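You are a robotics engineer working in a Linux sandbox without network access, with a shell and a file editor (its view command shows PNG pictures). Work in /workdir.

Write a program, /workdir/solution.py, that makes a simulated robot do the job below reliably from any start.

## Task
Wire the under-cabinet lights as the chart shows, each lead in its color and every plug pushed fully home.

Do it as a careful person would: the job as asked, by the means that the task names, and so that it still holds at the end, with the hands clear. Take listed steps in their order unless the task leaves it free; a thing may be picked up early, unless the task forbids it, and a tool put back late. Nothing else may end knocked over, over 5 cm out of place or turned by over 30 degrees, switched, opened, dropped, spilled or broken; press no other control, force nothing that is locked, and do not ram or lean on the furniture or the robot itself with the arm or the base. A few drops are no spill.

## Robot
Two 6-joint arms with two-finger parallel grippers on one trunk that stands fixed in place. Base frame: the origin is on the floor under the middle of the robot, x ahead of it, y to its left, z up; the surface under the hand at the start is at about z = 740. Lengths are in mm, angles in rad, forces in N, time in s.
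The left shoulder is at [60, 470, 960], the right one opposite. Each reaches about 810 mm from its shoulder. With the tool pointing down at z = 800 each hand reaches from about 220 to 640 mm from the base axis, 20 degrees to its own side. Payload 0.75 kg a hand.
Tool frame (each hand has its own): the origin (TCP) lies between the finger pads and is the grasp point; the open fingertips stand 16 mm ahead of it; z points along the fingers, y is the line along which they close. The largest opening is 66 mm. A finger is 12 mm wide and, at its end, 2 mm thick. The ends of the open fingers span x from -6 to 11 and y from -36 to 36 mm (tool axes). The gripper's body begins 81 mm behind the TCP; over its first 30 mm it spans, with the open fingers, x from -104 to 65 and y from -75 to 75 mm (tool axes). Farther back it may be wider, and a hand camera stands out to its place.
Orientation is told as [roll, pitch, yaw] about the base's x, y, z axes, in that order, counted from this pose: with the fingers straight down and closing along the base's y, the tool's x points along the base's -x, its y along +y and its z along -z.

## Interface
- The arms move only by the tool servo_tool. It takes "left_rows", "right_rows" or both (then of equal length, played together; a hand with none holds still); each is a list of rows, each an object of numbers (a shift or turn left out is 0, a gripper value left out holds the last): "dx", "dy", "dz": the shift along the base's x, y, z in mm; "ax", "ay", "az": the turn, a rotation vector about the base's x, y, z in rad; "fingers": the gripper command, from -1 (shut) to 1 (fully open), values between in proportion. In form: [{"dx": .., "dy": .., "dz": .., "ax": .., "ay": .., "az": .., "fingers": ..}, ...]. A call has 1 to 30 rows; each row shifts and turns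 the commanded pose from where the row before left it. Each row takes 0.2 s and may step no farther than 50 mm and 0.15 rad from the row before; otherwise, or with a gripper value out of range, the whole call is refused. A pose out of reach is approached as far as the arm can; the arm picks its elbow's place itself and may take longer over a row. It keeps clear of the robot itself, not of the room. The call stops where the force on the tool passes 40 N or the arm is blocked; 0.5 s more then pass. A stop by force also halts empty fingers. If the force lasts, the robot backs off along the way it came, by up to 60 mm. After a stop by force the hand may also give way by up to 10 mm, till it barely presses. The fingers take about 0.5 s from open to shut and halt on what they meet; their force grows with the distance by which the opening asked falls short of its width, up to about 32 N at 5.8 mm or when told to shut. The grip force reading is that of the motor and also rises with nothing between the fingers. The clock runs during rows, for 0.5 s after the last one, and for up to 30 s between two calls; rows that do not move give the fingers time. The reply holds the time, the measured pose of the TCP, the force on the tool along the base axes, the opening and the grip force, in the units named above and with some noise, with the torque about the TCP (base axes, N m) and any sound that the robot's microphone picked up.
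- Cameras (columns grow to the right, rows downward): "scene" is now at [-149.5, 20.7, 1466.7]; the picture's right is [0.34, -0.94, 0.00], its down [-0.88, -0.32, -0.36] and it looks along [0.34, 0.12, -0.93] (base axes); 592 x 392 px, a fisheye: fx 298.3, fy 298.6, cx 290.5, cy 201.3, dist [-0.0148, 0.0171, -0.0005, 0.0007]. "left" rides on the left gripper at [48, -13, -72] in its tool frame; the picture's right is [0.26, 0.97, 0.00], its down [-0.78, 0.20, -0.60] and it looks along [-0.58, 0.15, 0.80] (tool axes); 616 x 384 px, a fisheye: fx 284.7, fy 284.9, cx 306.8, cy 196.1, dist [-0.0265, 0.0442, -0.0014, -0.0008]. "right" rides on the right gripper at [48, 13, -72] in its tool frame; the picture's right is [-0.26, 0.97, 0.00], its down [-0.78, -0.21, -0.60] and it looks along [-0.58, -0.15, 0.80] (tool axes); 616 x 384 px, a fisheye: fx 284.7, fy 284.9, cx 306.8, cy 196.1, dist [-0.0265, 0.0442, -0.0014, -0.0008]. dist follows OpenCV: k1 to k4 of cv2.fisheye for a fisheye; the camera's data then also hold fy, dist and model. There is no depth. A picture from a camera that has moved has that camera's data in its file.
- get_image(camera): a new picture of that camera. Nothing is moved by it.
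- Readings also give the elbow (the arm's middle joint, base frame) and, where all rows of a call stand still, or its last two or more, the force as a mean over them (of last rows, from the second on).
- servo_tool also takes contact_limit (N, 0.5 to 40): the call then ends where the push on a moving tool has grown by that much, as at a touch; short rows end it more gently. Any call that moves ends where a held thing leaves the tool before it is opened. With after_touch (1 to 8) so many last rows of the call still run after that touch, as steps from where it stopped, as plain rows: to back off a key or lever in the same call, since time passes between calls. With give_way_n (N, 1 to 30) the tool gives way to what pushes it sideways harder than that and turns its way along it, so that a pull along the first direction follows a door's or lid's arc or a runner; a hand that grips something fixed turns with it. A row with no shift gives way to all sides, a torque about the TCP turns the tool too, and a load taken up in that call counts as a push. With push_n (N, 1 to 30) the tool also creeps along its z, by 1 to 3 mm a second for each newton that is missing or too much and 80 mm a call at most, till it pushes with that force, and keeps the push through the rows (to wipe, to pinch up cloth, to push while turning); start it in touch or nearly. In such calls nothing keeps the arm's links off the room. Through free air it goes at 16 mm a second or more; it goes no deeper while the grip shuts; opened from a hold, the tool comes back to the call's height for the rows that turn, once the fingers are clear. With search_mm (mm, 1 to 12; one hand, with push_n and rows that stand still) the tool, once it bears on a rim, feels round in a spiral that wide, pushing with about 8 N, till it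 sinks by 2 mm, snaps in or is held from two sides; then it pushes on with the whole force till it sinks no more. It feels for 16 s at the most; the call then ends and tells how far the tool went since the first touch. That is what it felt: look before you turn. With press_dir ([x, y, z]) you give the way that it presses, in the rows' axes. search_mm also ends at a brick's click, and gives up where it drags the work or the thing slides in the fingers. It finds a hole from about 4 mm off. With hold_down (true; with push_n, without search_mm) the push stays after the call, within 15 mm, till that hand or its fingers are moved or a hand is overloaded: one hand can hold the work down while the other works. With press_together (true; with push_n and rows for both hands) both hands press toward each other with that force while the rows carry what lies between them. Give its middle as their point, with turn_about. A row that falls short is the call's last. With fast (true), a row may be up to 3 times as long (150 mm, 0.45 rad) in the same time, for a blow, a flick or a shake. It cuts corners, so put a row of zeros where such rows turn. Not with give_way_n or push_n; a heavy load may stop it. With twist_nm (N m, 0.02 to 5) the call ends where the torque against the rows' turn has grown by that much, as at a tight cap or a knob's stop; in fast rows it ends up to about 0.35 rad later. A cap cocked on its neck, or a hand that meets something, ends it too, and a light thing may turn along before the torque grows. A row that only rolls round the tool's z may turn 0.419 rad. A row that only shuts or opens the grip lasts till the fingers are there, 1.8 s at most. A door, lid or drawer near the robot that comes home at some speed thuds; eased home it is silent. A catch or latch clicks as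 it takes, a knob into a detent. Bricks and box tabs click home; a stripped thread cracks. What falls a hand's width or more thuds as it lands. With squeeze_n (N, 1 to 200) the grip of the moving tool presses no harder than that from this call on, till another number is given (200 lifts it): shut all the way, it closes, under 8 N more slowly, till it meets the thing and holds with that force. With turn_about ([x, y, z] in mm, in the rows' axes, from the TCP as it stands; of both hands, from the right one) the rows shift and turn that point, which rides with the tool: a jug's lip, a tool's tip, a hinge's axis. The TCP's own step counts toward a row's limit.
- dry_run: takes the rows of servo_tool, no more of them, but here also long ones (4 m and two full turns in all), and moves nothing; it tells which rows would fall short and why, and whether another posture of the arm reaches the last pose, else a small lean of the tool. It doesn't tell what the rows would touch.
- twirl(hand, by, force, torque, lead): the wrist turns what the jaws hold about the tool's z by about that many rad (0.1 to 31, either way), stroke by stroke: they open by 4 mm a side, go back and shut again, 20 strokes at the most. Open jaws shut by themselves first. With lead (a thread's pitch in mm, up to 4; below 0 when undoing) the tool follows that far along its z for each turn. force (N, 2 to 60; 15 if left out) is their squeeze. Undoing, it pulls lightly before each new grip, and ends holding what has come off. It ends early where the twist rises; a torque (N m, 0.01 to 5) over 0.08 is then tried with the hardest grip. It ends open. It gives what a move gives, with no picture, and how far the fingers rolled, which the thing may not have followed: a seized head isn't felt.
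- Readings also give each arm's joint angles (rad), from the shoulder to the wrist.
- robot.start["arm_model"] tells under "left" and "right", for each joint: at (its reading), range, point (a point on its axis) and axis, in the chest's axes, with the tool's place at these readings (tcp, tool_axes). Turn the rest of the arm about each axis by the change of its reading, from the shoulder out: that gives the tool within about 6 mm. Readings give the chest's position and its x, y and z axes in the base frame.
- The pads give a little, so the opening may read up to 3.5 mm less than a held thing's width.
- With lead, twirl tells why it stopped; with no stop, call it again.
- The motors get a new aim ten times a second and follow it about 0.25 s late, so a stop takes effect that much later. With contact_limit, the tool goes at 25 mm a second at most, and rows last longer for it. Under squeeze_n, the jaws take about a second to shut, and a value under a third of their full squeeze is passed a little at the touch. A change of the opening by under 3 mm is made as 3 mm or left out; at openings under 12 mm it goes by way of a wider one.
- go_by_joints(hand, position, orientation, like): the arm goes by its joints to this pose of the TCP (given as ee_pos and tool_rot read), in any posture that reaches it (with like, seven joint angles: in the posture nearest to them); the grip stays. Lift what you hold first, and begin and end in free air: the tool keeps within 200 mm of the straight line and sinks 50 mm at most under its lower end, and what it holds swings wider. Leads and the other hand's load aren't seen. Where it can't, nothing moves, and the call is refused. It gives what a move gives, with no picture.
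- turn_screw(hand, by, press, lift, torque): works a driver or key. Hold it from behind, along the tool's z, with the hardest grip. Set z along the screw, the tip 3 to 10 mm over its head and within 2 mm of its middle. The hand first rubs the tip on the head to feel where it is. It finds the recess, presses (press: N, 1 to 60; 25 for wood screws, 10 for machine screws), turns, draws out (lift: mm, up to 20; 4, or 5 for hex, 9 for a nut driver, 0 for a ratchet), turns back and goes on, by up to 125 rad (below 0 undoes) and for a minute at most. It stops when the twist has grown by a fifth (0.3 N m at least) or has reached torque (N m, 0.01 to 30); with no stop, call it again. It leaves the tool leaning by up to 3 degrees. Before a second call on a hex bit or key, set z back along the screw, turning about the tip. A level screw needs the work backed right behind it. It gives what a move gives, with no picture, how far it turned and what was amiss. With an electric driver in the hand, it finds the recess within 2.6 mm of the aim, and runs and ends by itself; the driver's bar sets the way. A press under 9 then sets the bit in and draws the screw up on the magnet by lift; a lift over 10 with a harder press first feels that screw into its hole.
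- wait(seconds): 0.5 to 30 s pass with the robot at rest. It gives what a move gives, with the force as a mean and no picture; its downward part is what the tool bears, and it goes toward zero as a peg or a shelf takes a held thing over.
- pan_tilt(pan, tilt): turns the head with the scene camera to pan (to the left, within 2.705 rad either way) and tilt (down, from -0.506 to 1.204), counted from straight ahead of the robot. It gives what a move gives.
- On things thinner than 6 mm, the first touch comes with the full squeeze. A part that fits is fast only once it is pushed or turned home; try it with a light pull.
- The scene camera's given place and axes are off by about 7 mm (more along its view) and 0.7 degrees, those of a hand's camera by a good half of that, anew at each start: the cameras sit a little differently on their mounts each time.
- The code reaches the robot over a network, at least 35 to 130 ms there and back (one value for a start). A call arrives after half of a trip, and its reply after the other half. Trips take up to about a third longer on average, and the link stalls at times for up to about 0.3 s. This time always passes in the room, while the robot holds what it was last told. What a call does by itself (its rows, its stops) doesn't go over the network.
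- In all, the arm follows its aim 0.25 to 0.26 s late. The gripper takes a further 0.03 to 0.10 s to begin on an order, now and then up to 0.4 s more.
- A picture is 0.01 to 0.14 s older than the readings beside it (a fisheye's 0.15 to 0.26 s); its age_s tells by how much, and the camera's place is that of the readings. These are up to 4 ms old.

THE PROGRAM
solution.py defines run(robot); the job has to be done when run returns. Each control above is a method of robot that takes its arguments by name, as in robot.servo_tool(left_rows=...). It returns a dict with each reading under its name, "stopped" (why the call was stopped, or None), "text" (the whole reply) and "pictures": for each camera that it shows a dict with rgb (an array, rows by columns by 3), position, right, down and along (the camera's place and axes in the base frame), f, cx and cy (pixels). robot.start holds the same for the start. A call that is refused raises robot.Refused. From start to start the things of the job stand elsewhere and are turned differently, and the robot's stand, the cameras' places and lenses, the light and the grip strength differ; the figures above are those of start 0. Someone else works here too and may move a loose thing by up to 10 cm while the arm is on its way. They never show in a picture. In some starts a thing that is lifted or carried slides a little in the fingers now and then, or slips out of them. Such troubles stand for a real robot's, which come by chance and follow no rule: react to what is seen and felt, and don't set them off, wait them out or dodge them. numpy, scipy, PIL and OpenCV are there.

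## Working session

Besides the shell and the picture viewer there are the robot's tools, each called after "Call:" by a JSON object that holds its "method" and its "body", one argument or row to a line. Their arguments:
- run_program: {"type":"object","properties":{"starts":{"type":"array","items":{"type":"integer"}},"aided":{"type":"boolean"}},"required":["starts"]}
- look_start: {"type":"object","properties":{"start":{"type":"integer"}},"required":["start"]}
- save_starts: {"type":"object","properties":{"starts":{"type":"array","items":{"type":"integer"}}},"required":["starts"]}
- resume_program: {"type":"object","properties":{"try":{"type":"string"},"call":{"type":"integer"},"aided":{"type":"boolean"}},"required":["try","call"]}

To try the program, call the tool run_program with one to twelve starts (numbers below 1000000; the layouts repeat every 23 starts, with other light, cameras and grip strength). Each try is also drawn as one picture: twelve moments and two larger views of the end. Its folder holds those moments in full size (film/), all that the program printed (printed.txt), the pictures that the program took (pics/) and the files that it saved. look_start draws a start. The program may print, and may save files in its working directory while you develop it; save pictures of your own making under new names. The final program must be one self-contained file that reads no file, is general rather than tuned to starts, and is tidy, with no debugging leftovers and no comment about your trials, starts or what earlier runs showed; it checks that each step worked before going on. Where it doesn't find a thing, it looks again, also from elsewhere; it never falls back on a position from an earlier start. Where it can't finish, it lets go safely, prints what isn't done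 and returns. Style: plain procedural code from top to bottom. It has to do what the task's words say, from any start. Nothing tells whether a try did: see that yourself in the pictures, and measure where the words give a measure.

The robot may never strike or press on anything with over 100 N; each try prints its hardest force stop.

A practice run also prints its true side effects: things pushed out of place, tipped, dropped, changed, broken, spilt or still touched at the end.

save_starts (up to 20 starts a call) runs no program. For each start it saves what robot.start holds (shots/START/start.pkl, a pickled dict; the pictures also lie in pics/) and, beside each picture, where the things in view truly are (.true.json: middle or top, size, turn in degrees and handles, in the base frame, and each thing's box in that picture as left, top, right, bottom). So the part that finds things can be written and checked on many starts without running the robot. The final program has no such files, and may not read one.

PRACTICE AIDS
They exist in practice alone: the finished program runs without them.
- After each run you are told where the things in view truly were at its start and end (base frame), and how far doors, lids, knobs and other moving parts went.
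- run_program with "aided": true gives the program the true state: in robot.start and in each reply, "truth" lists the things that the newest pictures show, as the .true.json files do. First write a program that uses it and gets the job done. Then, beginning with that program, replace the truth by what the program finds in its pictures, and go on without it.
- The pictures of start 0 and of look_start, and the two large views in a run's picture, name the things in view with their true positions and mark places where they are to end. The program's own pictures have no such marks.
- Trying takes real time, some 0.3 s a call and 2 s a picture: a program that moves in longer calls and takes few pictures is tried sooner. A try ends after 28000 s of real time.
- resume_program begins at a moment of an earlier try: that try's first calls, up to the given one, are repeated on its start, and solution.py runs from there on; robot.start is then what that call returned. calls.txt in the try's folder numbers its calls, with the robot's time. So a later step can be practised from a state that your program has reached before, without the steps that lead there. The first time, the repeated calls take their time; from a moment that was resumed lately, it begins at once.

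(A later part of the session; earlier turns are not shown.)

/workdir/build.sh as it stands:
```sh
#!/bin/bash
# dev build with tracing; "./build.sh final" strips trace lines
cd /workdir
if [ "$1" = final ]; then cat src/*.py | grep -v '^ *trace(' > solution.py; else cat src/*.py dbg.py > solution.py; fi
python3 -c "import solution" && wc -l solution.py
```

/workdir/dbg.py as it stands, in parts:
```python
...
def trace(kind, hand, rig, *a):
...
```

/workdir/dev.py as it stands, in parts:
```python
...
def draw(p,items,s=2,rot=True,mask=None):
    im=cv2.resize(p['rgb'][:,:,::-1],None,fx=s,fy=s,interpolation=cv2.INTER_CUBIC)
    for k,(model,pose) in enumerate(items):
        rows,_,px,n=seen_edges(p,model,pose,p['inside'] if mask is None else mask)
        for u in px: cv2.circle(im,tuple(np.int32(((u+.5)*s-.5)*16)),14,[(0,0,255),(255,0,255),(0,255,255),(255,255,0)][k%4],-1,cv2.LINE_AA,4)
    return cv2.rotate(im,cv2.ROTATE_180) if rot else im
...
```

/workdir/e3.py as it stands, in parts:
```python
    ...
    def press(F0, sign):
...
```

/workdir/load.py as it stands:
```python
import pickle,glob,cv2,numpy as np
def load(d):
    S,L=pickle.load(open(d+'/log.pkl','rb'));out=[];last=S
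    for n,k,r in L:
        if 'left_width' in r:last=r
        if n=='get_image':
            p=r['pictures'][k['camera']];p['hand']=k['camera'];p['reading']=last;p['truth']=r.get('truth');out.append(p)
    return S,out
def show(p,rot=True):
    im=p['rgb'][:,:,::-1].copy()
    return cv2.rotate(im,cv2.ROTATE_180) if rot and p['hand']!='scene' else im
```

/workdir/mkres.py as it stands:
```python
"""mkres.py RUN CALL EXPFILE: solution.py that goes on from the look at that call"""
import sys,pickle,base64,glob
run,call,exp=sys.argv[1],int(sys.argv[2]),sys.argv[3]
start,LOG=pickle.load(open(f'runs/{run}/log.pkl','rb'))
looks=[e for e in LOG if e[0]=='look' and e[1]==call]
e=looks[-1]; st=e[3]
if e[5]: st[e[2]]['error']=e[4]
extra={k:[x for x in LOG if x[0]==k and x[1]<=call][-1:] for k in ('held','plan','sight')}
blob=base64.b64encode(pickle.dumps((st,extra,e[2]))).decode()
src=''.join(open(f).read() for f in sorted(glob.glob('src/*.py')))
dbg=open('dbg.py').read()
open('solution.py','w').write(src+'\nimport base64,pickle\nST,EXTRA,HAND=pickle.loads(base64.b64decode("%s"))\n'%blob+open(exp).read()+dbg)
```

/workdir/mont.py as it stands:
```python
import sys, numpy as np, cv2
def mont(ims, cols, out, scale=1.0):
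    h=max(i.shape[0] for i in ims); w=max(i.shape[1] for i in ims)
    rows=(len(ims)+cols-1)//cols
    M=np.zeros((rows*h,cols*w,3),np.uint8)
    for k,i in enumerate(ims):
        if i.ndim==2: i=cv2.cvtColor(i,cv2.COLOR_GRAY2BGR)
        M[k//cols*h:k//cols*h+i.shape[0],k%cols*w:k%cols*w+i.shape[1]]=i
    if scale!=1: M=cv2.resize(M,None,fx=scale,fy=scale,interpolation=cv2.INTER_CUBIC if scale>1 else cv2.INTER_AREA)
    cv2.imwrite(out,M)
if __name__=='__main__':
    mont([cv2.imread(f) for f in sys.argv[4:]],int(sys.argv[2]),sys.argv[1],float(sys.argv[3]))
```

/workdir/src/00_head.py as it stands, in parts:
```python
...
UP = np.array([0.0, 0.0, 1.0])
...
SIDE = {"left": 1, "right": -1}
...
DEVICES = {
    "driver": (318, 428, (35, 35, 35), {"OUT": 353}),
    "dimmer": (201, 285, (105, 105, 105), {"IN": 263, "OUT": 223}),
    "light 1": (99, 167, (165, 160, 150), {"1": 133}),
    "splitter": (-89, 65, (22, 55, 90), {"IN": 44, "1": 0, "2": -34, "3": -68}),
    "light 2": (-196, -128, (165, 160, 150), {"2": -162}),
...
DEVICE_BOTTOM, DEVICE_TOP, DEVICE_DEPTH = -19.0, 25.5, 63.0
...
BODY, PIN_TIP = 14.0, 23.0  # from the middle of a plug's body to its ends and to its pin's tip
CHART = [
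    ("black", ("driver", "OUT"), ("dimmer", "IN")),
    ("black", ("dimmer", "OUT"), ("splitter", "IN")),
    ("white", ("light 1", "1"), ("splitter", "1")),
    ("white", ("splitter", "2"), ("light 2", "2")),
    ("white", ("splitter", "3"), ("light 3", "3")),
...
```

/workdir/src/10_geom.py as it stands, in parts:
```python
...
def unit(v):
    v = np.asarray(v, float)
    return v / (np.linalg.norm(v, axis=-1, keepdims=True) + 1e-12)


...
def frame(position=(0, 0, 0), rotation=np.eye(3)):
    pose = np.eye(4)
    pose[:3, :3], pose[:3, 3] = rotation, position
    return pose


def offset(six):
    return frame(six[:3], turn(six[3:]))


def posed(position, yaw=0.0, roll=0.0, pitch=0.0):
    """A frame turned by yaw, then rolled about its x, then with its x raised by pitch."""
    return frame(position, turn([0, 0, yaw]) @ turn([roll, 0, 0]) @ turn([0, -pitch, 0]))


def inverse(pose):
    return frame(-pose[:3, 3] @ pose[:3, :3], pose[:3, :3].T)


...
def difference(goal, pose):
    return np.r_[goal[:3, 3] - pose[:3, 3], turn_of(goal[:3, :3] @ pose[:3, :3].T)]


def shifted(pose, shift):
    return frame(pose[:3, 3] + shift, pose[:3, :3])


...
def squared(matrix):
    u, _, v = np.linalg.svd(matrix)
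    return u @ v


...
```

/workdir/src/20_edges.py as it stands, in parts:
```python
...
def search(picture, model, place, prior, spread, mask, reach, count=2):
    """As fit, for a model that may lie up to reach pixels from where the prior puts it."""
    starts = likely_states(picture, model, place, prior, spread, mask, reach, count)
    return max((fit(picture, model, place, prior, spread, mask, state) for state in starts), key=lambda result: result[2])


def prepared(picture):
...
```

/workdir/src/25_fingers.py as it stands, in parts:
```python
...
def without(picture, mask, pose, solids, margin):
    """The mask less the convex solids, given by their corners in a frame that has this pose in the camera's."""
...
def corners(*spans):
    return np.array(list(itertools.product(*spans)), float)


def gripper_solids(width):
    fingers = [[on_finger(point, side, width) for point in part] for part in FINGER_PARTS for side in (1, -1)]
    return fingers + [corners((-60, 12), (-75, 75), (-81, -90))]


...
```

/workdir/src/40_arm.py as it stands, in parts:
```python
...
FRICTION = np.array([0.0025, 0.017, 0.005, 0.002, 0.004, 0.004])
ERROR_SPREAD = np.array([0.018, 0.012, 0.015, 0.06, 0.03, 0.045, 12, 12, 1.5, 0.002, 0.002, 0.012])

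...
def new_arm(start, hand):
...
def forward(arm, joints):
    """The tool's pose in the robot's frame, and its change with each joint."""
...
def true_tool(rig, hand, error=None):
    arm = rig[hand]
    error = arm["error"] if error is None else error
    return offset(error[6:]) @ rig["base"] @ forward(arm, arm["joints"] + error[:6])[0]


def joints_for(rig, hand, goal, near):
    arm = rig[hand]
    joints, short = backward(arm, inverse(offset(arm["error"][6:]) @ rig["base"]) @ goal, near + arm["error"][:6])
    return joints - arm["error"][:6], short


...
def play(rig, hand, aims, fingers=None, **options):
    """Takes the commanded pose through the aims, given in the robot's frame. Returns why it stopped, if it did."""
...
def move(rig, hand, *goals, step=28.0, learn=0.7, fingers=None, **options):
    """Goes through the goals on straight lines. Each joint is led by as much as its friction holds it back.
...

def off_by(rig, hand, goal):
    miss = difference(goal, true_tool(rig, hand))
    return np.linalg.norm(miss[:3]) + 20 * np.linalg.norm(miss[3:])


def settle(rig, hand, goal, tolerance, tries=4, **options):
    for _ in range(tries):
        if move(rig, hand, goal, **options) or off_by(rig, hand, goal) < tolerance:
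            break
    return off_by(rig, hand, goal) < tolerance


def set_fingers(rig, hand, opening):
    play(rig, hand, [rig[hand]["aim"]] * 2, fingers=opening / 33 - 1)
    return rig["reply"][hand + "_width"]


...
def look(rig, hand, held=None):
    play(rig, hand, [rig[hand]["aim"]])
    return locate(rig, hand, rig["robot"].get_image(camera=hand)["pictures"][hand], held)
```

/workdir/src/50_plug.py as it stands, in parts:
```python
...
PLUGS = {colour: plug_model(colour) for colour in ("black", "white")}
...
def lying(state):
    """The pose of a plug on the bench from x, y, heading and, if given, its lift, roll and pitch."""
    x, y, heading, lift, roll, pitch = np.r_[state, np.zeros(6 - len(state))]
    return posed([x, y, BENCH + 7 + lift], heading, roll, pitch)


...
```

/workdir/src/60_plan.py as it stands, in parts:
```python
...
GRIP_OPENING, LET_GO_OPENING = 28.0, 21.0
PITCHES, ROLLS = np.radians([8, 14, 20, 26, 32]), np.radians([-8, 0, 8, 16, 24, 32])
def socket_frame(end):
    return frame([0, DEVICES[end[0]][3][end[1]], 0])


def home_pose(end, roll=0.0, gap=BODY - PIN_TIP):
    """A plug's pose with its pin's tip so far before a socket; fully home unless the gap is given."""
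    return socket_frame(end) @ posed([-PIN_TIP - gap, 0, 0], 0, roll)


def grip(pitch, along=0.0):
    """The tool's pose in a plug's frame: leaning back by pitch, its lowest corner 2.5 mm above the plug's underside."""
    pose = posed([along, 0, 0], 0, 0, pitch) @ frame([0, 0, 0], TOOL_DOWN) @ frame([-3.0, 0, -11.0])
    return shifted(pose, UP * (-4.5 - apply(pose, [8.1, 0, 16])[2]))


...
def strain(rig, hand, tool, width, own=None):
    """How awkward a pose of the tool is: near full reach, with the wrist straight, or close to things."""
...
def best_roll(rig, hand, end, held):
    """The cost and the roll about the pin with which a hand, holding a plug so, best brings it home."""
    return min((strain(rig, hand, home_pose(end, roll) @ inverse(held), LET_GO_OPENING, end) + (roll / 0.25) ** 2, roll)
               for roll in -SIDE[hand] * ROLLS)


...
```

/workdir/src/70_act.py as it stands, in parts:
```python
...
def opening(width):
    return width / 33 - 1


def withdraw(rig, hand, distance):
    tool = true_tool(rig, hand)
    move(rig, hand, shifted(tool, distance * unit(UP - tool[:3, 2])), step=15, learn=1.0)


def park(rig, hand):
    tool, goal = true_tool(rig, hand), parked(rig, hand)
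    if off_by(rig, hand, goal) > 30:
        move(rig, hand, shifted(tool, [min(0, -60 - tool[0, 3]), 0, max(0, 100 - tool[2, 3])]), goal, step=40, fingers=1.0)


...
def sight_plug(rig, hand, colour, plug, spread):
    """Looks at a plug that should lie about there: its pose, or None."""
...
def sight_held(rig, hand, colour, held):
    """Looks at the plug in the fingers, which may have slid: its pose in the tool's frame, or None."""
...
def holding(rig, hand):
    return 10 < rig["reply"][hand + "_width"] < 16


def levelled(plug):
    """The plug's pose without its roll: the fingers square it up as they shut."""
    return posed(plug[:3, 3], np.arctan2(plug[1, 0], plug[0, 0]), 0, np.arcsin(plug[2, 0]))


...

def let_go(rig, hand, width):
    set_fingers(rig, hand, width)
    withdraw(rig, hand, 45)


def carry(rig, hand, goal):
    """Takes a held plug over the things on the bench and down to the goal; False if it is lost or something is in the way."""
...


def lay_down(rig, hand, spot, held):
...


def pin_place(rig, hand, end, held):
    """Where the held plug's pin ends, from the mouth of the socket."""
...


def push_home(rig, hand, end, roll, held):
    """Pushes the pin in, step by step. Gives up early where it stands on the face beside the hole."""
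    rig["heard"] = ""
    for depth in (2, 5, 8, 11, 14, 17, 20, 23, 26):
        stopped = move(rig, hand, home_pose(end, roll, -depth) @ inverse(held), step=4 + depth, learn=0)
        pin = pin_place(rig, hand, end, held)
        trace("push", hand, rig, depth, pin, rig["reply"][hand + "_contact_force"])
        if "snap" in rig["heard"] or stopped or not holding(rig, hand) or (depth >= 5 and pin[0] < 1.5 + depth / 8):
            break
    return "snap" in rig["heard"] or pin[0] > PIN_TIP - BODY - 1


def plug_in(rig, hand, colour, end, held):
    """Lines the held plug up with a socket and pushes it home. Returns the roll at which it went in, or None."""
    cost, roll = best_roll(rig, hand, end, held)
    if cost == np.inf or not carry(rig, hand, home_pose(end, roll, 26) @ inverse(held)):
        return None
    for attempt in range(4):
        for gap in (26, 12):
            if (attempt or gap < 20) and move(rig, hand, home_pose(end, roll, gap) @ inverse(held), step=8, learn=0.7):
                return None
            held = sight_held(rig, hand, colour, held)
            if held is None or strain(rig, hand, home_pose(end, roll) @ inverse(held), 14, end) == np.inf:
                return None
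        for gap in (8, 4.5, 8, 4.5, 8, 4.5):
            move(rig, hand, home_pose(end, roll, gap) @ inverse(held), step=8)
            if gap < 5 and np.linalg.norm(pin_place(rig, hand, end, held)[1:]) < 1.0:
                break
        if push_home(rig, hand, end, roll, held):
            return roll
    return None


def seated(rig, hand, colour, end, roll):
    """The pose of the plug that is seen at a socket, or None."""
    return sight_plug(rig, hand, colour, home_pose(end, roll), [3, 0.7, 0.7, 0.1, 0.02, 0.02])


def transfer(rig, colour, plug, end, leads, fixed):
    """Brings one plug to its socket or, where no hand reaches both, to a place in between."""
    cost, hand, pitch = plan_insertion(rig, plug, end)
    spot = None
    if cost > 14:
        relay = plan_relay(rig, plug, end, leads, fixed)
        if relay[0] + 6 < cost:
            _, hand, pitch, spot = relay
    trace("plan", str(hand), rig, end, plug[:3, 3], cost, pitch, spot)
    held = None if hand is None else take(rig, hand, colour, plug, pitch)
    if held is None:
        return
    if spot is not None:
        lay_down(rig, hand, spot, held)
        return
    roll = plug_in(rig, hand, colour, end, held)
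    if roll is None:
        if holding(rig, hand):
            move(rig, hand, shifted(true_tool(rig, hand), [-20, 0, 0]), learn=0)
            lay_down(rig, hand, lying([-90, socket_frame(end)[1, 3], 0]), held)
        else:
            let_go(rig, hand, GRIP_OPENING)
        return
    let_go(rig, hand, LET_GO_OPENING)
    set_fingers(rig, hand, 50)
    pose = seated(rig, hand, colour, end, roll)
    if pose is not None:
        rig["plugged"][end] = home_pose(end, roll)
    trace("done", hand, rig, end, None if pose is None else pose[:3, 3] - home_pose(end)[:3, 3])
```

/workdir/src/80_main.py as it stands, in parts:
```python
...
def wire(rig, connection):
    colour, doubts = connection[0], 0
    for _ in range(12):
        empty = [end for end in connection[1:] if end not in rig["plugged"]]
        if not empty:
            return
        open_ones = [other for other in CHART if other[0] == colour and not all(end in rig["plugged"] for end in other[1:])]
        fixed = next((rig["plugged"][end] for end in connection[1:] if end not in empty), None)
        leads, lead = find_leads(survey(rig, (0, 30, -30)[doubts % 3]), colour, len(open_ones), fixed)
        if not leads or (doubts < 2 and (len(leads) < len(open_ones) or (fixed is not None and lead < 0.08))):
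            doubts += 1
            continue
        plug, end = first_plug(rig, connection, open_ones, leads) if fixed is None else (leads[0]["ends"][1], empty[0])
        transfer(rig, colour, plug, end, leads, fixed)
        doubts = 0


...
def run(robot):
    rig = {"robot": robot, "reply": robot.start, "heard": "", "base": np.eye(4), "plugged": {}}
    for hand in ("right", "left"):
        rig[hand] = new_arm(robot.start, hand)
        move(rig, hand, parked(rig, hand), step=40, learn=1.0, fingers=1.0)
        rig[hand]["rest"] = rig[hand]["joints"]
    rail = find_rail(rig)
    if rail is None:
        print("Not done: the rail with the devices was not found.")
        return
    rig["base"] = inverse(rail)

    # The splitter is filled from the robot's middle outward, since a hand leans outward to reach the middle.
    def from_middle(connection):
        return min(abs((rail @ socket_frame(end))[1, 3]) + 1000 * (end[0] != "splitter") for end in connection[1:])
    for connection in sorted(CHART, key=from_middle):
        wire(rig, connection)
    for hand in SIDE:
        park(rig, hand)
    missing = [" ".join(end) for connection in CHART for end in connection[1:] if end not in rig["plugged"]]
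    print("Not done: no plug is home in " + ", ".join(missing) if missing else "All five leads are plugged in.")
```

```bash
cd /workdir && grep -v '^$' runs/013_start0/printed.txt | grep -v '  STOP'| cut -c1-250
```

```text
===== own
gap [-7.9  0.6 -0.9] [-0.3 -0.   0.3] [-11.1 -14.5   1.9] [0.26, -0.17, 0.07] [-2. 19. -6. -3.  5.  0.]  
gap [-4.1  0.3  0.2] [-0.1  0.3 -0.3] [-11.2 -13.3   1.9] [0.24, -0.18, 0.06] [-2. 19. -4.  2.  3. -2.]  
in [-0.4 -0.4  0.3] [ 0.   0.2 -0.2] [-2.1 -0.5 -0.2] [0.08, -0.1, 0.0] [ -3.  22. -11.   0.   1.  -6.]  
k0 [ 1.2 -0.5 -0. ] [ 0.1  0.2 -0.1] [ 9.7 17.6  0.9] [-0.25, 0.32, -0.18] [-10.  18.  -9. -13.  -1.   1.]  
k1 [ 4.1 -0.   1. ] [ 0.9 -0.1 -0.7] [-13.9 -13.5  -4.8] [-0.33, 0.36, -0.25] [ -2. -15. -42. -17. -23.  -5.]  
k2 [ 5.1 -0.5  0.7] [ 0.5 -0.5 -0.3] [-14.7   0.5  -0.4] [0.45, 0.27, -0.04] [-37.  15. -23. -35.  -5.  -6.]  
k3 [ 5.3 -0.6  0.7] [ 0.3 -0.5 -0.1] [-19.6  -4.6   0. ] [0.35, 0.2, -0.02] [-45.  13. -25. -42. -11.  -1.]  
  HEARD 8 snap
k4 [ 9.1 -0.8  0.3] [-0.  -1.   0.3] [-21.3  -0.4   0.4] [0.29, -0.11, 0.11] [-56.   7.  -8. -46. -10.   5.] snap 
relax [ 9.1 -0.1  0.7] [-0.  -1.   0.4] [-3.2 -2.6  0.1] [0.26, -0.15, 0.04] [-1. -1.  4. -1. -2.  3.]  
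k0 [ 8.3 -0.6  0.8] [-0.4 -0.8  1. ] [6.8 5.3 3.4] [0.39, -0.54, 0.22] [ 6. 12. 27.  9. 32. 12.]  
k1 [ 7.9 -0.6  1.1] [-0.4 -0.6  0.9] [11.5  3.8 -0.8] [0.02, -0.37, 0.19] [25. -6. 24. 20. 20. 14.]  
k2 [ 5.8 -0.5  1. ] [-0.  -0.2  0.2] [15.3  2.3  2.1] [-0.05, -0.44, 0.11] [40. -0. 20. 27. 17.  6.]  
  HEARD 13 pop
k3 [-26.3  18.5  -3.2] [0.7 1.9 1.7] [-8.8 -9.2  3.2] [0.19, -0.2, 0.05] [ 2.  0. -5.  1. 16. -3.] pop 
    look 18 r [-34.4  -1.7  17.5] 74 0.78 jump [0.2 0.1 0.2] [-0.  0. -0.] 
  held 18 [ 5.9  0.  16.2] pitch 19.6 | [-0.  -0.  -0.1] [0.1 0.1 0.1] 28 0.76 | [ 0.  -0.  -0.2] [ 0.2 -0.3  0.1] 27 0.74 12.8
===== give
gap [-7.6  0.9  1.3] [ 0.2 -0.1 -0.2] [-11.1 -13.    2. ] [0.33, -0.13, -0.02] [-2. 21. -7. -2.  5. -4.]  
gap [-5.3  0.5 -0.8] [ 0.1 -0.1 -0.1] [-10.5 -14.1   3. ] [0.26, -0.11, 0.04] [-3. 21. -8.  3.  6. -5.]  
in [ 0.8  0.  -0.7] [-0.3  0.1  0.3] [-1.2 -0.1  2.5] [0.2, -0.27, -0.02] [-3. 17. -2.  2. -1.  3.]  
g6 [ 3.7 -0.2 -0.7] [-0.5  0.9  0.2] [-2.   5.3  8.7] [-0.44, 0.21, -0.2] [  5.   5.  27. -20. -26.  26.]  
g8 [ 4.9  0.  -1.6] [-0.5  1.8  1. ] [-3.   9.8  8. ] [-0.35, 0.41, -0.22] [ 13.  -3.  45. -45. -41.  62.]  
  HEARD 24 snap
g10 [ 8.9  0.3 -1.4] [-0.8  2.7  1.1] [ 8.7 10.3  4.8] [-0.38, 0.19, -0.15] [ 22. -22.  89. -67. -76.  91.] snap STOP
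real 37 cpu 0 
```

```bash
cd /workdir && cat > a12.py <<'E'
from dev import *
start,_=pickle.load(open('runs/010_start0/log.pkl','rb'))
_,LOG=pickle.load(open('runs/013_start0/log.pkl','rb'))
start['pictures']={h:dict(position=[0,0,0],right=[1,0,0],down=[0,1,0],along=[0,0,1]) for h in SIDE}
a=new_arm(start,'right')
np.set_printoptions(precision=2,suppress=True,linewidth=200)
print(a['points'],a['axes'],a['home'][:3,3])
F0=np.array([-10.9,-13.6,2.2]);k=0
for e in LOG:
    if e[0]=='probe':
        if e[1]=='relax': F0=np.array([11.3,14.8,-5])
        pose,J=forward(a,e[2]);f=F0-e[4];lever=pose[:3,:3]@[5.9,0,16.1]
        print(e[1],f,J.T@np.r_[f,np.cross(lever,f)]/1000,(e[3]*1000).round())
        if e[1]=='k3' and F0[0]>0: break
print(np.linalg.inv(J)@[1,0,0,0,0,0]*1000)
E
python3 a12.py
```

```text
[[  59.81 -470.01  911.9 ]
 [  59.81 -470.01  960.  ]
 [ 169.84 -319.33 1202.4 ]
 [ 287.37 -158.36 1186.1 ]
 [ 346.08  -77.87 1177.9 ]
 [ 345.28  -78.97 1073.2 ]] [[ 0.    0.    1.  ]
 [-0.81  0.59  0.  ]
 [-0.81  0.59  0.  ]
 [ 0.59  0.8  -0.08]
 [-0.81  0.59  0.  ]
 [-0.01 -0.01 -1.  ]] [344.58 -79.97 978.2 ]
gap [0.2 0.9 0.3] [ 0.26 -0.34 -0.38  0.04 -0.2   0.01] [-2. 19. -6. -3.  5.  0.]
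gap [ 0.3 -0.3  0.3] [-0.26 -0.17 -0.08 -0.07  0.01 -0.  ] [-2. 19. -4.  2.  3. -2.]
in [2.1 0.5 0.2] [-0.76 -0.44 -0.64 -0.23 -0.32  0.  ] [ -3.  22. -11.   0.   1.  -6.]
k0 [ -9.7 -17.6  -0.9] [-2.63  4.23  6.91 -0.26  4.19 -0.1 ] [-10.  18.  -9. -13.  -1.   1.]
k1 [13.9 13.5  4.8] [-0.9  -6.48 -8.04 -0.7  -4.14  0.09] [ -2. -15. -42. -17. -23.  -5.]
k2 [14.7 -0.5  0.4] [-6.91 -1.88 -3.08 -1.89 -1.42  0.  ] [-37.  15. -23. -35.  -5.  -6.]
k3 [19.6  4.6  0. ] [-7.07 -2.95 -5.28 -2.06 -2.8   0.03] [-45.  13. -25. -42. -11.  -1.]
k4 [21.3  0.4 -0.4] [-9.54 -2.31 -4.41 -2.62 -2.18  0.01] [-56.   7.  -8. -46. -10.   5.]
relax [14.5 17.4 -5.1] [ 0.5  -1.08 -5.73 -0.2  -4.23  0.1 ] [-1. -1.  4. -1. -2.  3.]
k0 [-6.8 -5.3 -3.4] [ 0.93  3.64  3.94  0.5   1.86 -0.03] [ 6. 12. 27.  9. 32. 12.]
k1 [-11.5  -3.8   0.8] [ 3.69  1.4   3.09  1.11  1.8  -0.02] [25. -6. 24. 20. 20. 14.]
k2 [-15.3  -2.3  -2.1] [ 6.05  3.39  4.49  1.79  2.12 -0.02] [40. -0. 20. 27. 17.  6.]
k3 [ 8.8  9.2 -3.2] [-0.74 -0.44 -3.17 -0.32 -2.33  0.05] [ 2.  0. -5.  1. 16. -3.]
[-1.51  2.1  -4.2   1.02  1.82 -2.4 ]
```

```bash
cd /workdir
cat >> dev.py <<'E'
import json,os
def runlog(run): return pickle.load(open(f'/workdir/runs/{run}/log.pkl','rb'))
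def pic(run,LOG,n):
    """the picture of the look at call n, with camera, free mask and rig"""
    e=[x for x in LOG if x[0]=='look' and x[1]==n][-1];rig=e[3];h=e[2]
    if e[5]: rig[h]['error']=e[4]
    gets=[x[1] for x in LOG if x[0]=='call' and x[2]=='get_image' and x[3]['camera']==h]
    files=sorted(glob.glob(f'/workdir/runs/{run}/pics/*_{h}.png'),key=lambda f:int(os.path.basename(f).split('_')[0]))
    f=files[len(files)-len(gets)+gets.index(n)]
    p=json.load(open(f[:-3]+'json'));p['rgb']=cv2.imread(f)[:,:,::-1].copy();p=prepared(p)
    mount=rig[h]['mount'];p['camera']=true_tool(rig,h)@mount;p['hand']=h;p['width']=e[8]
    p['free']=without(p,p['inside'],inverse(mount),gripper_solids(e[8]),3)
    return p,rig
E
ls runs/010_start0/pics | wc -l; ls runs/010_start0/pics | head -8; cat runs/010_start0/pics/000_left.json | head -c 600; cat > t11.py <<'E'
from dev import *
S,LOG=runlog('010_start0');ims=[]
for n,end,col in ((3118,('driver','OUT'),'black'),(1100,('dimmer','OUT'),'black'),(3010,('dimmer','IN'),'black'),(2942,('splitter','3'),'white')):
    p,rig=pic('010_start0',LOG,n)
    p['rgb']=(255*(p['rgb']/255.)**.6).astype(np.uint8)
    ims.append(draw(p,[(PLUGS[col],inverse(p['camera'])@home_pose(end))],s=1,mask=p['free']))
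mont(ims,2,'v/a.png',1)
E
python3 t11.py
```

```text
1444
000_left.json
000_left.png
000_right.json
000_right.png
000_scene.json
000_scene.png
006_scene.json
006_scene.png
{"position": [305.5, 211.4, 1136.7], "right": [-0.2546, 0.967, 0.0086], "down": [0.7799, 0.2001, 0.593], "along": [0.5717, 0.1577, -0.8052], "f": 284.7, "cx": 306.8, "cy": 196.1, "fy": 284.9, "dist": [-0.0265, 0.0442, -0.0014, -0.0008], "model": "fisheye", "age_s": 0.245}
```

View /workdir/v/a.png

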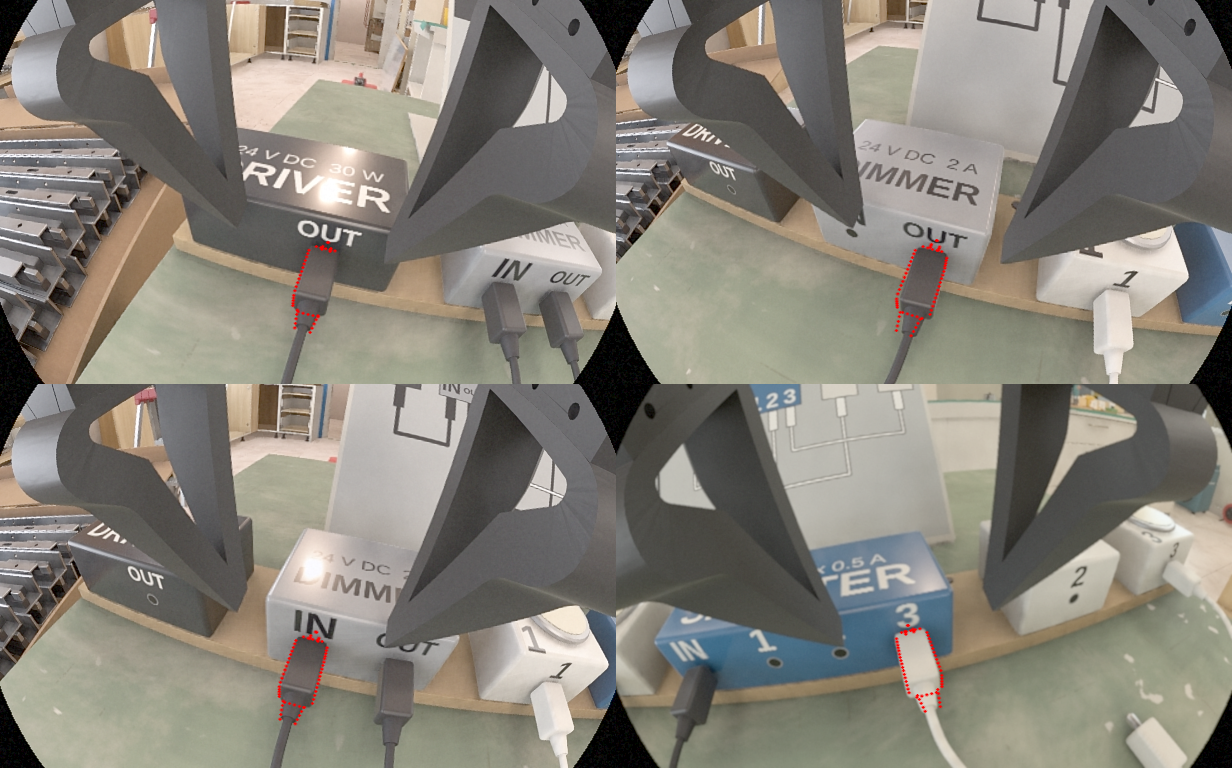

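```bash
cd /workdir && python3 - <<'E'
import re
s=open('src/40_arm.py').read()
s=s.replace('''ERROR_SPREAD =''','''STIFFNESS = np.array([175, 200, 220, 55, 130, 20]) * 1000.0  # N mm a radian
ERROR_SPREAD =''',1)
s=s.replace('''def off_by(rig, hand, goal):''','''def press(rig, hand, goal, force, point):
    """Aims so far beyond the goal that the soft joints make the tool push with this force at this point of it."""
    arm = rig[hand]
    joints = joints_for(rig, hand, goal, arm["joints"])[0]
    pose, jacobian = forward(arm, joints)
    force = force @ rig["base"][:3, :3]
    way = np.tanh(2000 * np.linalg.lstsq(jacobian, np.r_[unit(force), 0, 0, 0], rcond=1e-4)[0])
    torques = jacobian.T @ np.r_[force, np.cross(pose[:3, :3] @ point, force)]
    return play(rig, hand, [forward(arm, joints + arm["friction"] * way + torques / STIFFNESS)[0]] * 2)


def ease_off(rig, hand):
    play(rig, hand, [forward(rig[hand], rig[hand]["joints"])[0]] * 2)


def off_by(rig, hand, goal):''',1)
open('src/40_arm.py','w').write(s)

s=open('src/70_act.py').read()
s=s.replace('''def withdraw(rig, hand, distance):
    tool = true_tool(rig, hand)
    move(rig, hand, shifted(tool, distance * unit(UP - tool[:3, 2])), step=15, learn=1.0)


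''','')
s=s.replace('''    set_fingers(rig, hand, width)
    withdraw(rig, hand, 45)
''','''    set_fingers(rig, hand, width)
    move(rig, hand, true_tool(rig, hand) @ frame([0, 0, -45]), step=12, learn=1.0)
''')
a=s.index('def levelled'); b=s.index('def let_go')
s=s[:a]+'''def rolled(plug, roll):
    """The plug's pose with the roll that the fingers give it as they shut."""
    return posed(plug[:3, 3], np.arctan2(plug[1, 0], plug[0, 0]), 0, np.arcsin(plug[2, 0])) @ posed([0, 0, 0], 0, roll)


def descend(rig, hand, goal):
    """Brings the open fingers down round a plug, making up for what the joints fall short by."""
    settle(rig, hand, goal @ frame([0, 0, -16]), 2.5, 2, step=8)
    for _ in range(3):
        if move(rig, hand, goal, step=5, learn=0) or off_by(rig, hand, goal) < 2.2:
            break
        rig[hand]["aim"] = shifted(rig[hand]["aim"], 0.6 * difference(true_tool(rig, hand), goal)[:3].clip(-4, 4))
    trace("down", hand, rig, difference(goal, true_tool(rig, hand)))


def grasp(rig, hand, colour, plug, pitch, roll=0.0):
    """Shuts the fingers on a plug. Returns its pose in the tool's frame, or None if it is not where it was."""
    park(rig, "right" if hand == "left" else "left")
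    for height, spread in ((52, [4, 4, 2, 0.08, 0.05, 0.08]), (21, [1.5, 1.5, 1.5, 0.08, 0.05, 0.04])):
        over = rolled(plug, roll) @ grip(pitch) @ frame([0, 0, -height])
        ways = [shifted(over, UP * 40), over] if height > 30 else [over]
        if move(rig, hand, *ways, fingers=opening(44 if height > 30 else GRIP_OPENING)):
            return None
        plug = sight_plug(rig, hand, colour, plug, spread)
        if plug is None:
            return None
    descend(rig, hand, rolled(plug, roll) @ grip(pitch))
    held = inverse(true_tool(rig, hand)) @ rolled(plug, roll)
    set_fingers(rig, hand, 0)
    trace("shut", hand, rig, rig["reply"][hand + "_width"])
    if not holding(rig, hand):
        let_go(rig, hand, GRIP_OPENING)
        return None
    return frame(held[:3, 3] * [1, 0, 1], squared(np.c_[held[:3, 0] * [1, 0, 1], [0, 1, 0], held[:3, 2] * [1, 0, 1]]))


def take(rig, hand, colour, plug, pitch):
    """Grips a plug and lifts it. Returns its pose in the tool's frame, or None if it is not held well."""
    held = grasp(rig, hand, colour, plug, pitch)
    if held is None:
        return None
    tool = true_tool(rig, hand)
    move(rig, hand, shifted(tool, UP * 35), step=10)
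    held = sight_held(rig, hand, colour, held)
    if held is None:
        move(rig, hand, shifted(tool, UP * 4), step=10, learn=0)
        let_go(rig, hand, GRIP_OPENING)
    return held


'''+s[b:]
a=s.index('def push_home'); b=s.index('def plug_in')
s=s[:a]+'''def push_home(rig, hand, end, roll, held):
    """Pushes the plug straight ahead, ever harder, till it snaps in. Gives up where its pin stands beside the hole."""
    rig["heard"] = ""
    for force in (4, 10, 15, 19, 23, 27, 31, 35):
        depth = np.clip(pin_place(rig, hand, end, held)[0] + 1.5, 1.5, PIN_TIP - BODY)
        press(rig, hand, home_pose(end, roll, -depth) @ inverse(held), np.array([force, 0, 0]), held[:3, 3])
        pin = pin_place(rig, hand, end, held)
        trace("push", hand, rig, force, pin, rig["reply"][hand + "_contact_force"])
        if "snap" in rig["heard"] or not holding(rig, hand) or pin[0] < (-1, 2.3)[force > 4] or np.linalg.norm(pin[1:]) > 4:
            break
    ease_off(rig, hand)
    trace("eased", hand, rig, pin_place(rig, hand, end, held))
    return "snap" in rig["heard"]


'''+s[b:]
a=s.index('def plug_in'); b=s.index('def transfer')
s=s[:a]+'''def plug_in(rig, hand, colour, end, roll, held):
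    """Lines the held plug up with a socket and pushes it home; False if that fails."""
    if not carry(rig, hand, home_pose(end, roll, 26) @ inverse(held)):
        return False
    for attempt in range(4):
        for gap in (26, 12):
            if (attempt or gap < 20) and move(rig, hand, home_pose(end, roll, gap) @ inverse(held), step=8):
                return False
            held = sight_held(rig, hand, colour, held)
            if held is None or strain(rig, hand, home_pose(end, roll) @ inverse(held), 14, end) == np.inf:
                return False
        for gap in (8, 3.5) * 4:
            move(rig, hand, home_pose(end, roll, gap) @ inverse(held), step=8)
            if gap < 5 and np.linalg.norm(pin_place(rig, hand, end, held)[1:]) < 0.9:
                break
        trace("aimed", hand, rig, pin_place(rig, hand, end, held))
        if push_home(rig, hand, end, roll, held):
            return True
    return False


def at_socket(rig, hand, colour, end, roll):
    """The pose of the plug that the hand's camera sees in a socket, home or not; None if there is none."""
    picture = look(rig, hand)
    view, (right, left, shade, _) = inverse(picture["camera"]), DEVICES[end[0]]
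    mask = picture["free"]
    if colour == "black" and max(shade) < 50:
        mask = without(picture, mask, view, [corners((0, DEVICE_DEPTH), (right, left), (DEVICE_BOTTOM, DEVICE_TOP))], 2)
    results = [search(picture, PLUGS[colour][PLUGS[colour][:, 0] < BODY], lambda state: view @ home_pose(end, roll) @ offset(state),
                      np.r_[-out, np.zeros(5)], np.diag([1.2, 0.7, 0.7, 0.15, 0.02, 0.02]) ** 2, mask, 6, 1) for out in (0, 4.5)]
    state, _, found, share = results[int(results[1][2] > 1.1 * results[0][2] + 1)]
    trace("socket", hand, rig, end, *[(r[0][:3], round(r[2]), round(r[3], 2)) for r in results])
    return home_pose(end, roll) @ offset(state) if found > 8 and share > 0.5 else None


'''+s[b:]
a=s.index('    roll = plug_in(')
s=s[:a]+'''    cost, roll = best_roll(rig, hand, end, held)
    if cost < np.inf and plug_in(rig, hand, colour, end, roll, held):
        rig["plugged"][end] = home_pose(end, roll)
        let_go(rig, hand, LET_GO_OPENING)
    elif holding(rig, hand):
        move(rig, hand, shifted(true_tool(rig, hand), [-20, 0, 0]), learn=0)
        lay_down(rig, hand, lying([-90, true_tool(rig, hand)[1, 3], 0]), held)
    else:
        let_go(rig, hand, GRIP_OPENING)
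        rig["plugged"][end] = home_pose(end, roll)
        check(rig, colour, end)
    trace("done", hand, rig, end, end in rig["plugged"])


def check(rig, colour, end):
    """Looks whether a plug is home, and pushes it on if it is only partly in. One that is gone counts as loose again."""
    roll = np.arcsin(rig["plugged"][end][2, 1])
    _, hand, pitch = min((strain(rig, hand, home_pose(end, roll) @ grip(pitch), GRIP_OPENING, end) + abs(pitch - 0.35), hand, pitch)
                         for hand in SIDE for pitch in PITCHES)
    park(rig, "right" if hand == "left" else "left")
    for view in ([-8, 0, -55], [-20, 8, -70], [5, -8, -60]):
        goal = home_pose(end, roll) @ grip(pitch) @ frame(view)
        move(rig, hand, shifted(true_tool(rig, hand), UP * max(0, 70 - true_tool(rig, hand)[2, 3])), shifted(goal, UP * 15), goal, fingers=1.0)
        plug = at_socket(rig, hand, colour, end, roll)
        if plug is not None and plug[0, 3] > -BODY - 2:
            return True
        held = None if plug is None else grasp(rig, hand, colour, plug, pitch, roll)
        if held is not None:
            push_home(rig, hand, end, roll, held)
            let_go(rig, hand, LET_GO_OPENING)
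    if plug is None:
        del rig["plugged"][end]
    return False
'''
open('src/70_act.py','w').write(s)

s=open('src/80_main.py').read()
s=s.replace("for _ in range(12):","for _ in range(7):")
a=s.index('    for connection in sorted(CHART')
s=s[:a]+'''    ends = sorted(((end, colour) for colour, *pair in CHART for end in pair), key=lambda item: socket_frame(item[0])[1, 3])
    for _ in range(1):
        for connection in sorted(CHART, key=from_middle):
            wire(rig, connection)
        missing = [" ".join(end) for end, colour in ends if end not in rig["plugged"] or not check(rig, colour, end)]
        if not missing:
            break
    for hand in SIDE:
        park(rig, hand)
    print("Not done: no plug is home in " + ", ".join(missing) if missing else "All five leads are plugged in.")
'''
open('src/80_main.py','w').write(s)
E
./build.sh
```

```text
1175 solution.py
```

Call:
{"method": "run_program", "body": {
  "starts": [0,1,2,3]
}}

```text
start 0: the program ran to its end; ended at 890 s after 840 calls; force stops 20, the hardest at 43 N; side effects: none; picture: runs/014_start0/film.png
truly, at the start (base frame, mm): black lead middle [235.0, 291.0, 743.0]; black plug middle [299.0, 387.0, 747.0], turned -57.0 degrees; black plug middle [343.0, 308.0, 747.0], turned -57.0 degrees; black lead middle [288.0, 206.0, 743.0]; black plug middle [403.0, 229.0, 747.0], turned -100.0 degrees; black plug middle [373.0, 143.0, 747.0], turned -100.0 degrees; white lead middle [273.0, 70.0, 743.0]; white plug middle [380.0, 92.0, 747.0], turned -99.0 degrees; white plug middle [368.0, 16.0, 747.0], turned -99.0 degrees; white lead middle [261.0, -27.0, 743.0]; white plug middle [375.0, -40.0, 747.0], turned -118.0 degrees; white plug middle [322.0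, -113.0, 747.0], turned -118.0 degrees; white lead middle [295.0, -276.0, 743.0]; white plug middle [399.0, -227.0, 747.0], turned -88.0 degrees; white plug middle [398.0, -317.0, 747.0], turned -88.0 degrees; wiring chart middle [714.0, 58.0, 873.0], turned -88.0 degrees
truly, at the end (base frame, mm): black lead middle [325.0, 258.0, 751.0]; black plug middle [302.0, 388.0, 747.0], turned -25.0 degrees; black plug middle [475.0, 245.0, 773.0], turned -90.0 degrees; black lead middle [380.0, 116.0, 758.0]; black plug middle [475.0, 205.0, 772.0], turned -89.0 degrees; black plug middle [472.0, 27.0, 772.0], turned -93.0 degrees; white lead middle [378.0, 48.0, 756.0]; white plug middle [476.0, 115.0, 772.0], turned -90.0 degrees; white lead middle [378.0, -118.0, 756.0]; white lead middle [384.0, -186.0, 760.0]; drawer runner middle [325.0, 770.0, 688.0], turned -75.0 degrees; drawer runner middle [295.0, 757.0, 662.0], turned -75.0 degrees

start 1: the program ran to its end; ended at 771 s after 726 calls; force stops 26, the hardest at 40 N; side effects: none; picture: runs/014_start1/film.png
truly, at the start (base frame, mm): black lead middle [324.0, 355.0, 743.0]; black plug middle [424.0, 413.0, 747.0], turned -82.0 degrees; black plug middle [429.0, 323.0, 747.0], turned -82.0 degrees; black lead middle [260.0, 193.0, 743.0]; black plug middle [348.0, 270.0, 747.0], turned -70.0 degrees; black plug middle [365.0, 180.0, 747.0], turned -70.0 degrees; white lead middle [314.0, 16.0, 743.0]; white plug middle [379.0, 108.0, 747.0], turned -58.0 degrees; white plug middle [423.0, 30.0, 747.0], turned -58.0 degrees; white lead middle [294.0, -96.0, 744.0]; white plug middle [387.0, -23.0, 747.0], turned -74.0 degrees; white plug middle [396.0, -115.0, 747.0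], turned -70.0 degrees; white lead middle [318.0, -178.0, 744.0]; white plug middle [433.0, -173.0, 747.0], turned -106.0 degrees; white plug middle [396.0, -254.0, 747.0], turned -111.0 degrees
truly, at the end (base frame, mm): black lead middle [374.0, 337.0, 758.0]; black plug middle [475.0, 385.0, 773.0], turned -89.0 degrees; black plug middle [475.0, 295.0, 773.0], turned -90.0 degrees; black lead middle [383.0, 164.0, 760.0]; black plug middle [475.0, 255.0, 773.0], turned -90.0 degrees; white lead middle [378.0, 97.0, 756.0]; white plug middle [476.0, 165.0, 772.0], turned -90.0 degrees; white lead middle [394.0, -54.0, 758.0]; white lead middle [387.0, -138.0, 760.0]; white plug middle [475.0, -36.0, 772.0], turned -90.0 degrees; white plug middle [475.0, -235.0, 772.0], turned -90.0 degrees

start 2: the program ran to its end; ended at 874 s after 852 calls; force stops 12, the hardest at 42 N; side effects: none; picture: runs/014_start2/film.png
truly, at the start (base frame, mm): black lead middle [253.0, 366.0, 738.0]; black plug middle [366.0, 341.0, 747.0], turned -126.0 degrees; black plug middle [308.0, 272.0, 747.0], turned -126.0 degrees; black lead middle [285.0, 194.0, 743.0]; black plug middle [401.0, 181.0, 747.0], turned -118.0 degrees; black plug middle [347.0, 108.0, 747.0], turned -118.0 degrees; white lead middle [286.0, 1.0, 743.0]; white plug middle [398.0, -9.0, 747.0], turned -118.0 degrees; white plug middle [352.0, -87.0, 747.0], turned -118.0 degrees; white lead middle [305.0, -107.0, 743.0]; white plug middle [419.0, -91.0, 747.0], turned -104.0 degrees; white plug middle [387.0, -176.0, 747.0], turned -104.0 degrees; white lead middle [316.0, -273.0, 743.0]; white plug middle [418.0, -222.0, 747.0], turned -86.0 degrees; white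 plug middle [419.0, -312.0, 747.0], turned -86.0 degrees
truly, at the end (base frame, mm): black lead middle [344.0, 211.0, 751.0]; black plug middle [401.0, 289.0, 747.0], turned -75.0 degrees; black plug middle [475.0, 195.0, 773.0], turned -90.0 degrees; black lead middle [381.0, 65.0, 758.0]; black plug middle [476.0, 155.0, 772.0], turned -89.0 degrees; black plug middle [472.0, -24.0, 773.0], turned -91.0 degrees; white lead middle [378.0, -3.0, 756.0]; white plug middle [476.0, 65.0, 772.0], turned -90.0 degrees; white lead middle [402.0, -143.0, 768.0]; white lead middle [385.0, -236.0, 756.0]; white plug middle [475.0, -335.0, 773.0], turned -90.0 degrees; drawer runner middle [324.0, 720.0, 688.0], turned -75.0 degrees; drawer runner middle [295.0, 707.0, 662.0], turned -75.0 degrees; drawer runner middle [375.0, 728.0, 688.0], turned -75.0 degrees; drawer runner middle [343.0, 716.0, 662.0], turned -75.0 degrees; drawer runner middle [392.0, 725.0, 662.0], turned -75.0 degrees

start 3: the program ran to its end; ended at 839 s after 758 calls; force stops 11, the hardest at 41 N; side effects: none; picture: runs/014_start3/film.png
truly, at the start (base frame, mm): black lead middle [359.0, 469.0, 743.0]; black plug middle [474.0, 457.0, 747.0], turned -119.0 degrees; black plug middle [424.0, 381.0, 747.0], turned -119.0 degrees; black lead middle [393.0, 262.0, 743.0]; black plug middle [488.0, 330.0, 747.0], turned -76.0 degrees; black plug middle [496.0, 240.0, 747.0], turned -76.0 degrees; white lead middle [330.0, 15.0, 744.0]; white plug middle [421.0, 82.0, 747.0], turned -77.0 degrees; white plug middle [437.0, -7.0, 747.0], turned -77.0 degrees; white lead middle [339.0, 51.0, 743.0]; white plug middle [429.0, 123.0, 747.0], turned -73.0 degrees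; white plug middle [444.0, 34.0, 747.0], turned -74.0 degrees; white lead middle [328.0, -183.0, 743.0]; white plug middle [427.0, -124.0, 747.0], turned -82.0 degrees; white plug middle [434.0, -214.0, 747.0], turned -82.0 degrees
truly, at the end (base frame, mm): black lead middle [424.0, 387.0, 758.0]; black plug middle [526.0, 435.0, 773.0], turned -90.0 degrees; black plug middle [525.0, 345.0, 773.0], turned -90.0 degrees; black lead middle [411.0, 268.0, 752.0]; black plug middle [525.0, 305.0, 773.0], turned -90.0 degrees; black plug middle [496.0, 240.0, 747.0], turned -76.0 degrees; white lead middle [478.0, 19.0, 777.0]; white lead middle [428.0, 147.0, 756.0]; white plug middle [526.0, 215.0, 772.0], turned -90.0 degrees; white lead middle [455.0, -100.0, 765.0]; white plug middle [526.0, -185.0, 772.0], turned -90.0 degrees
```

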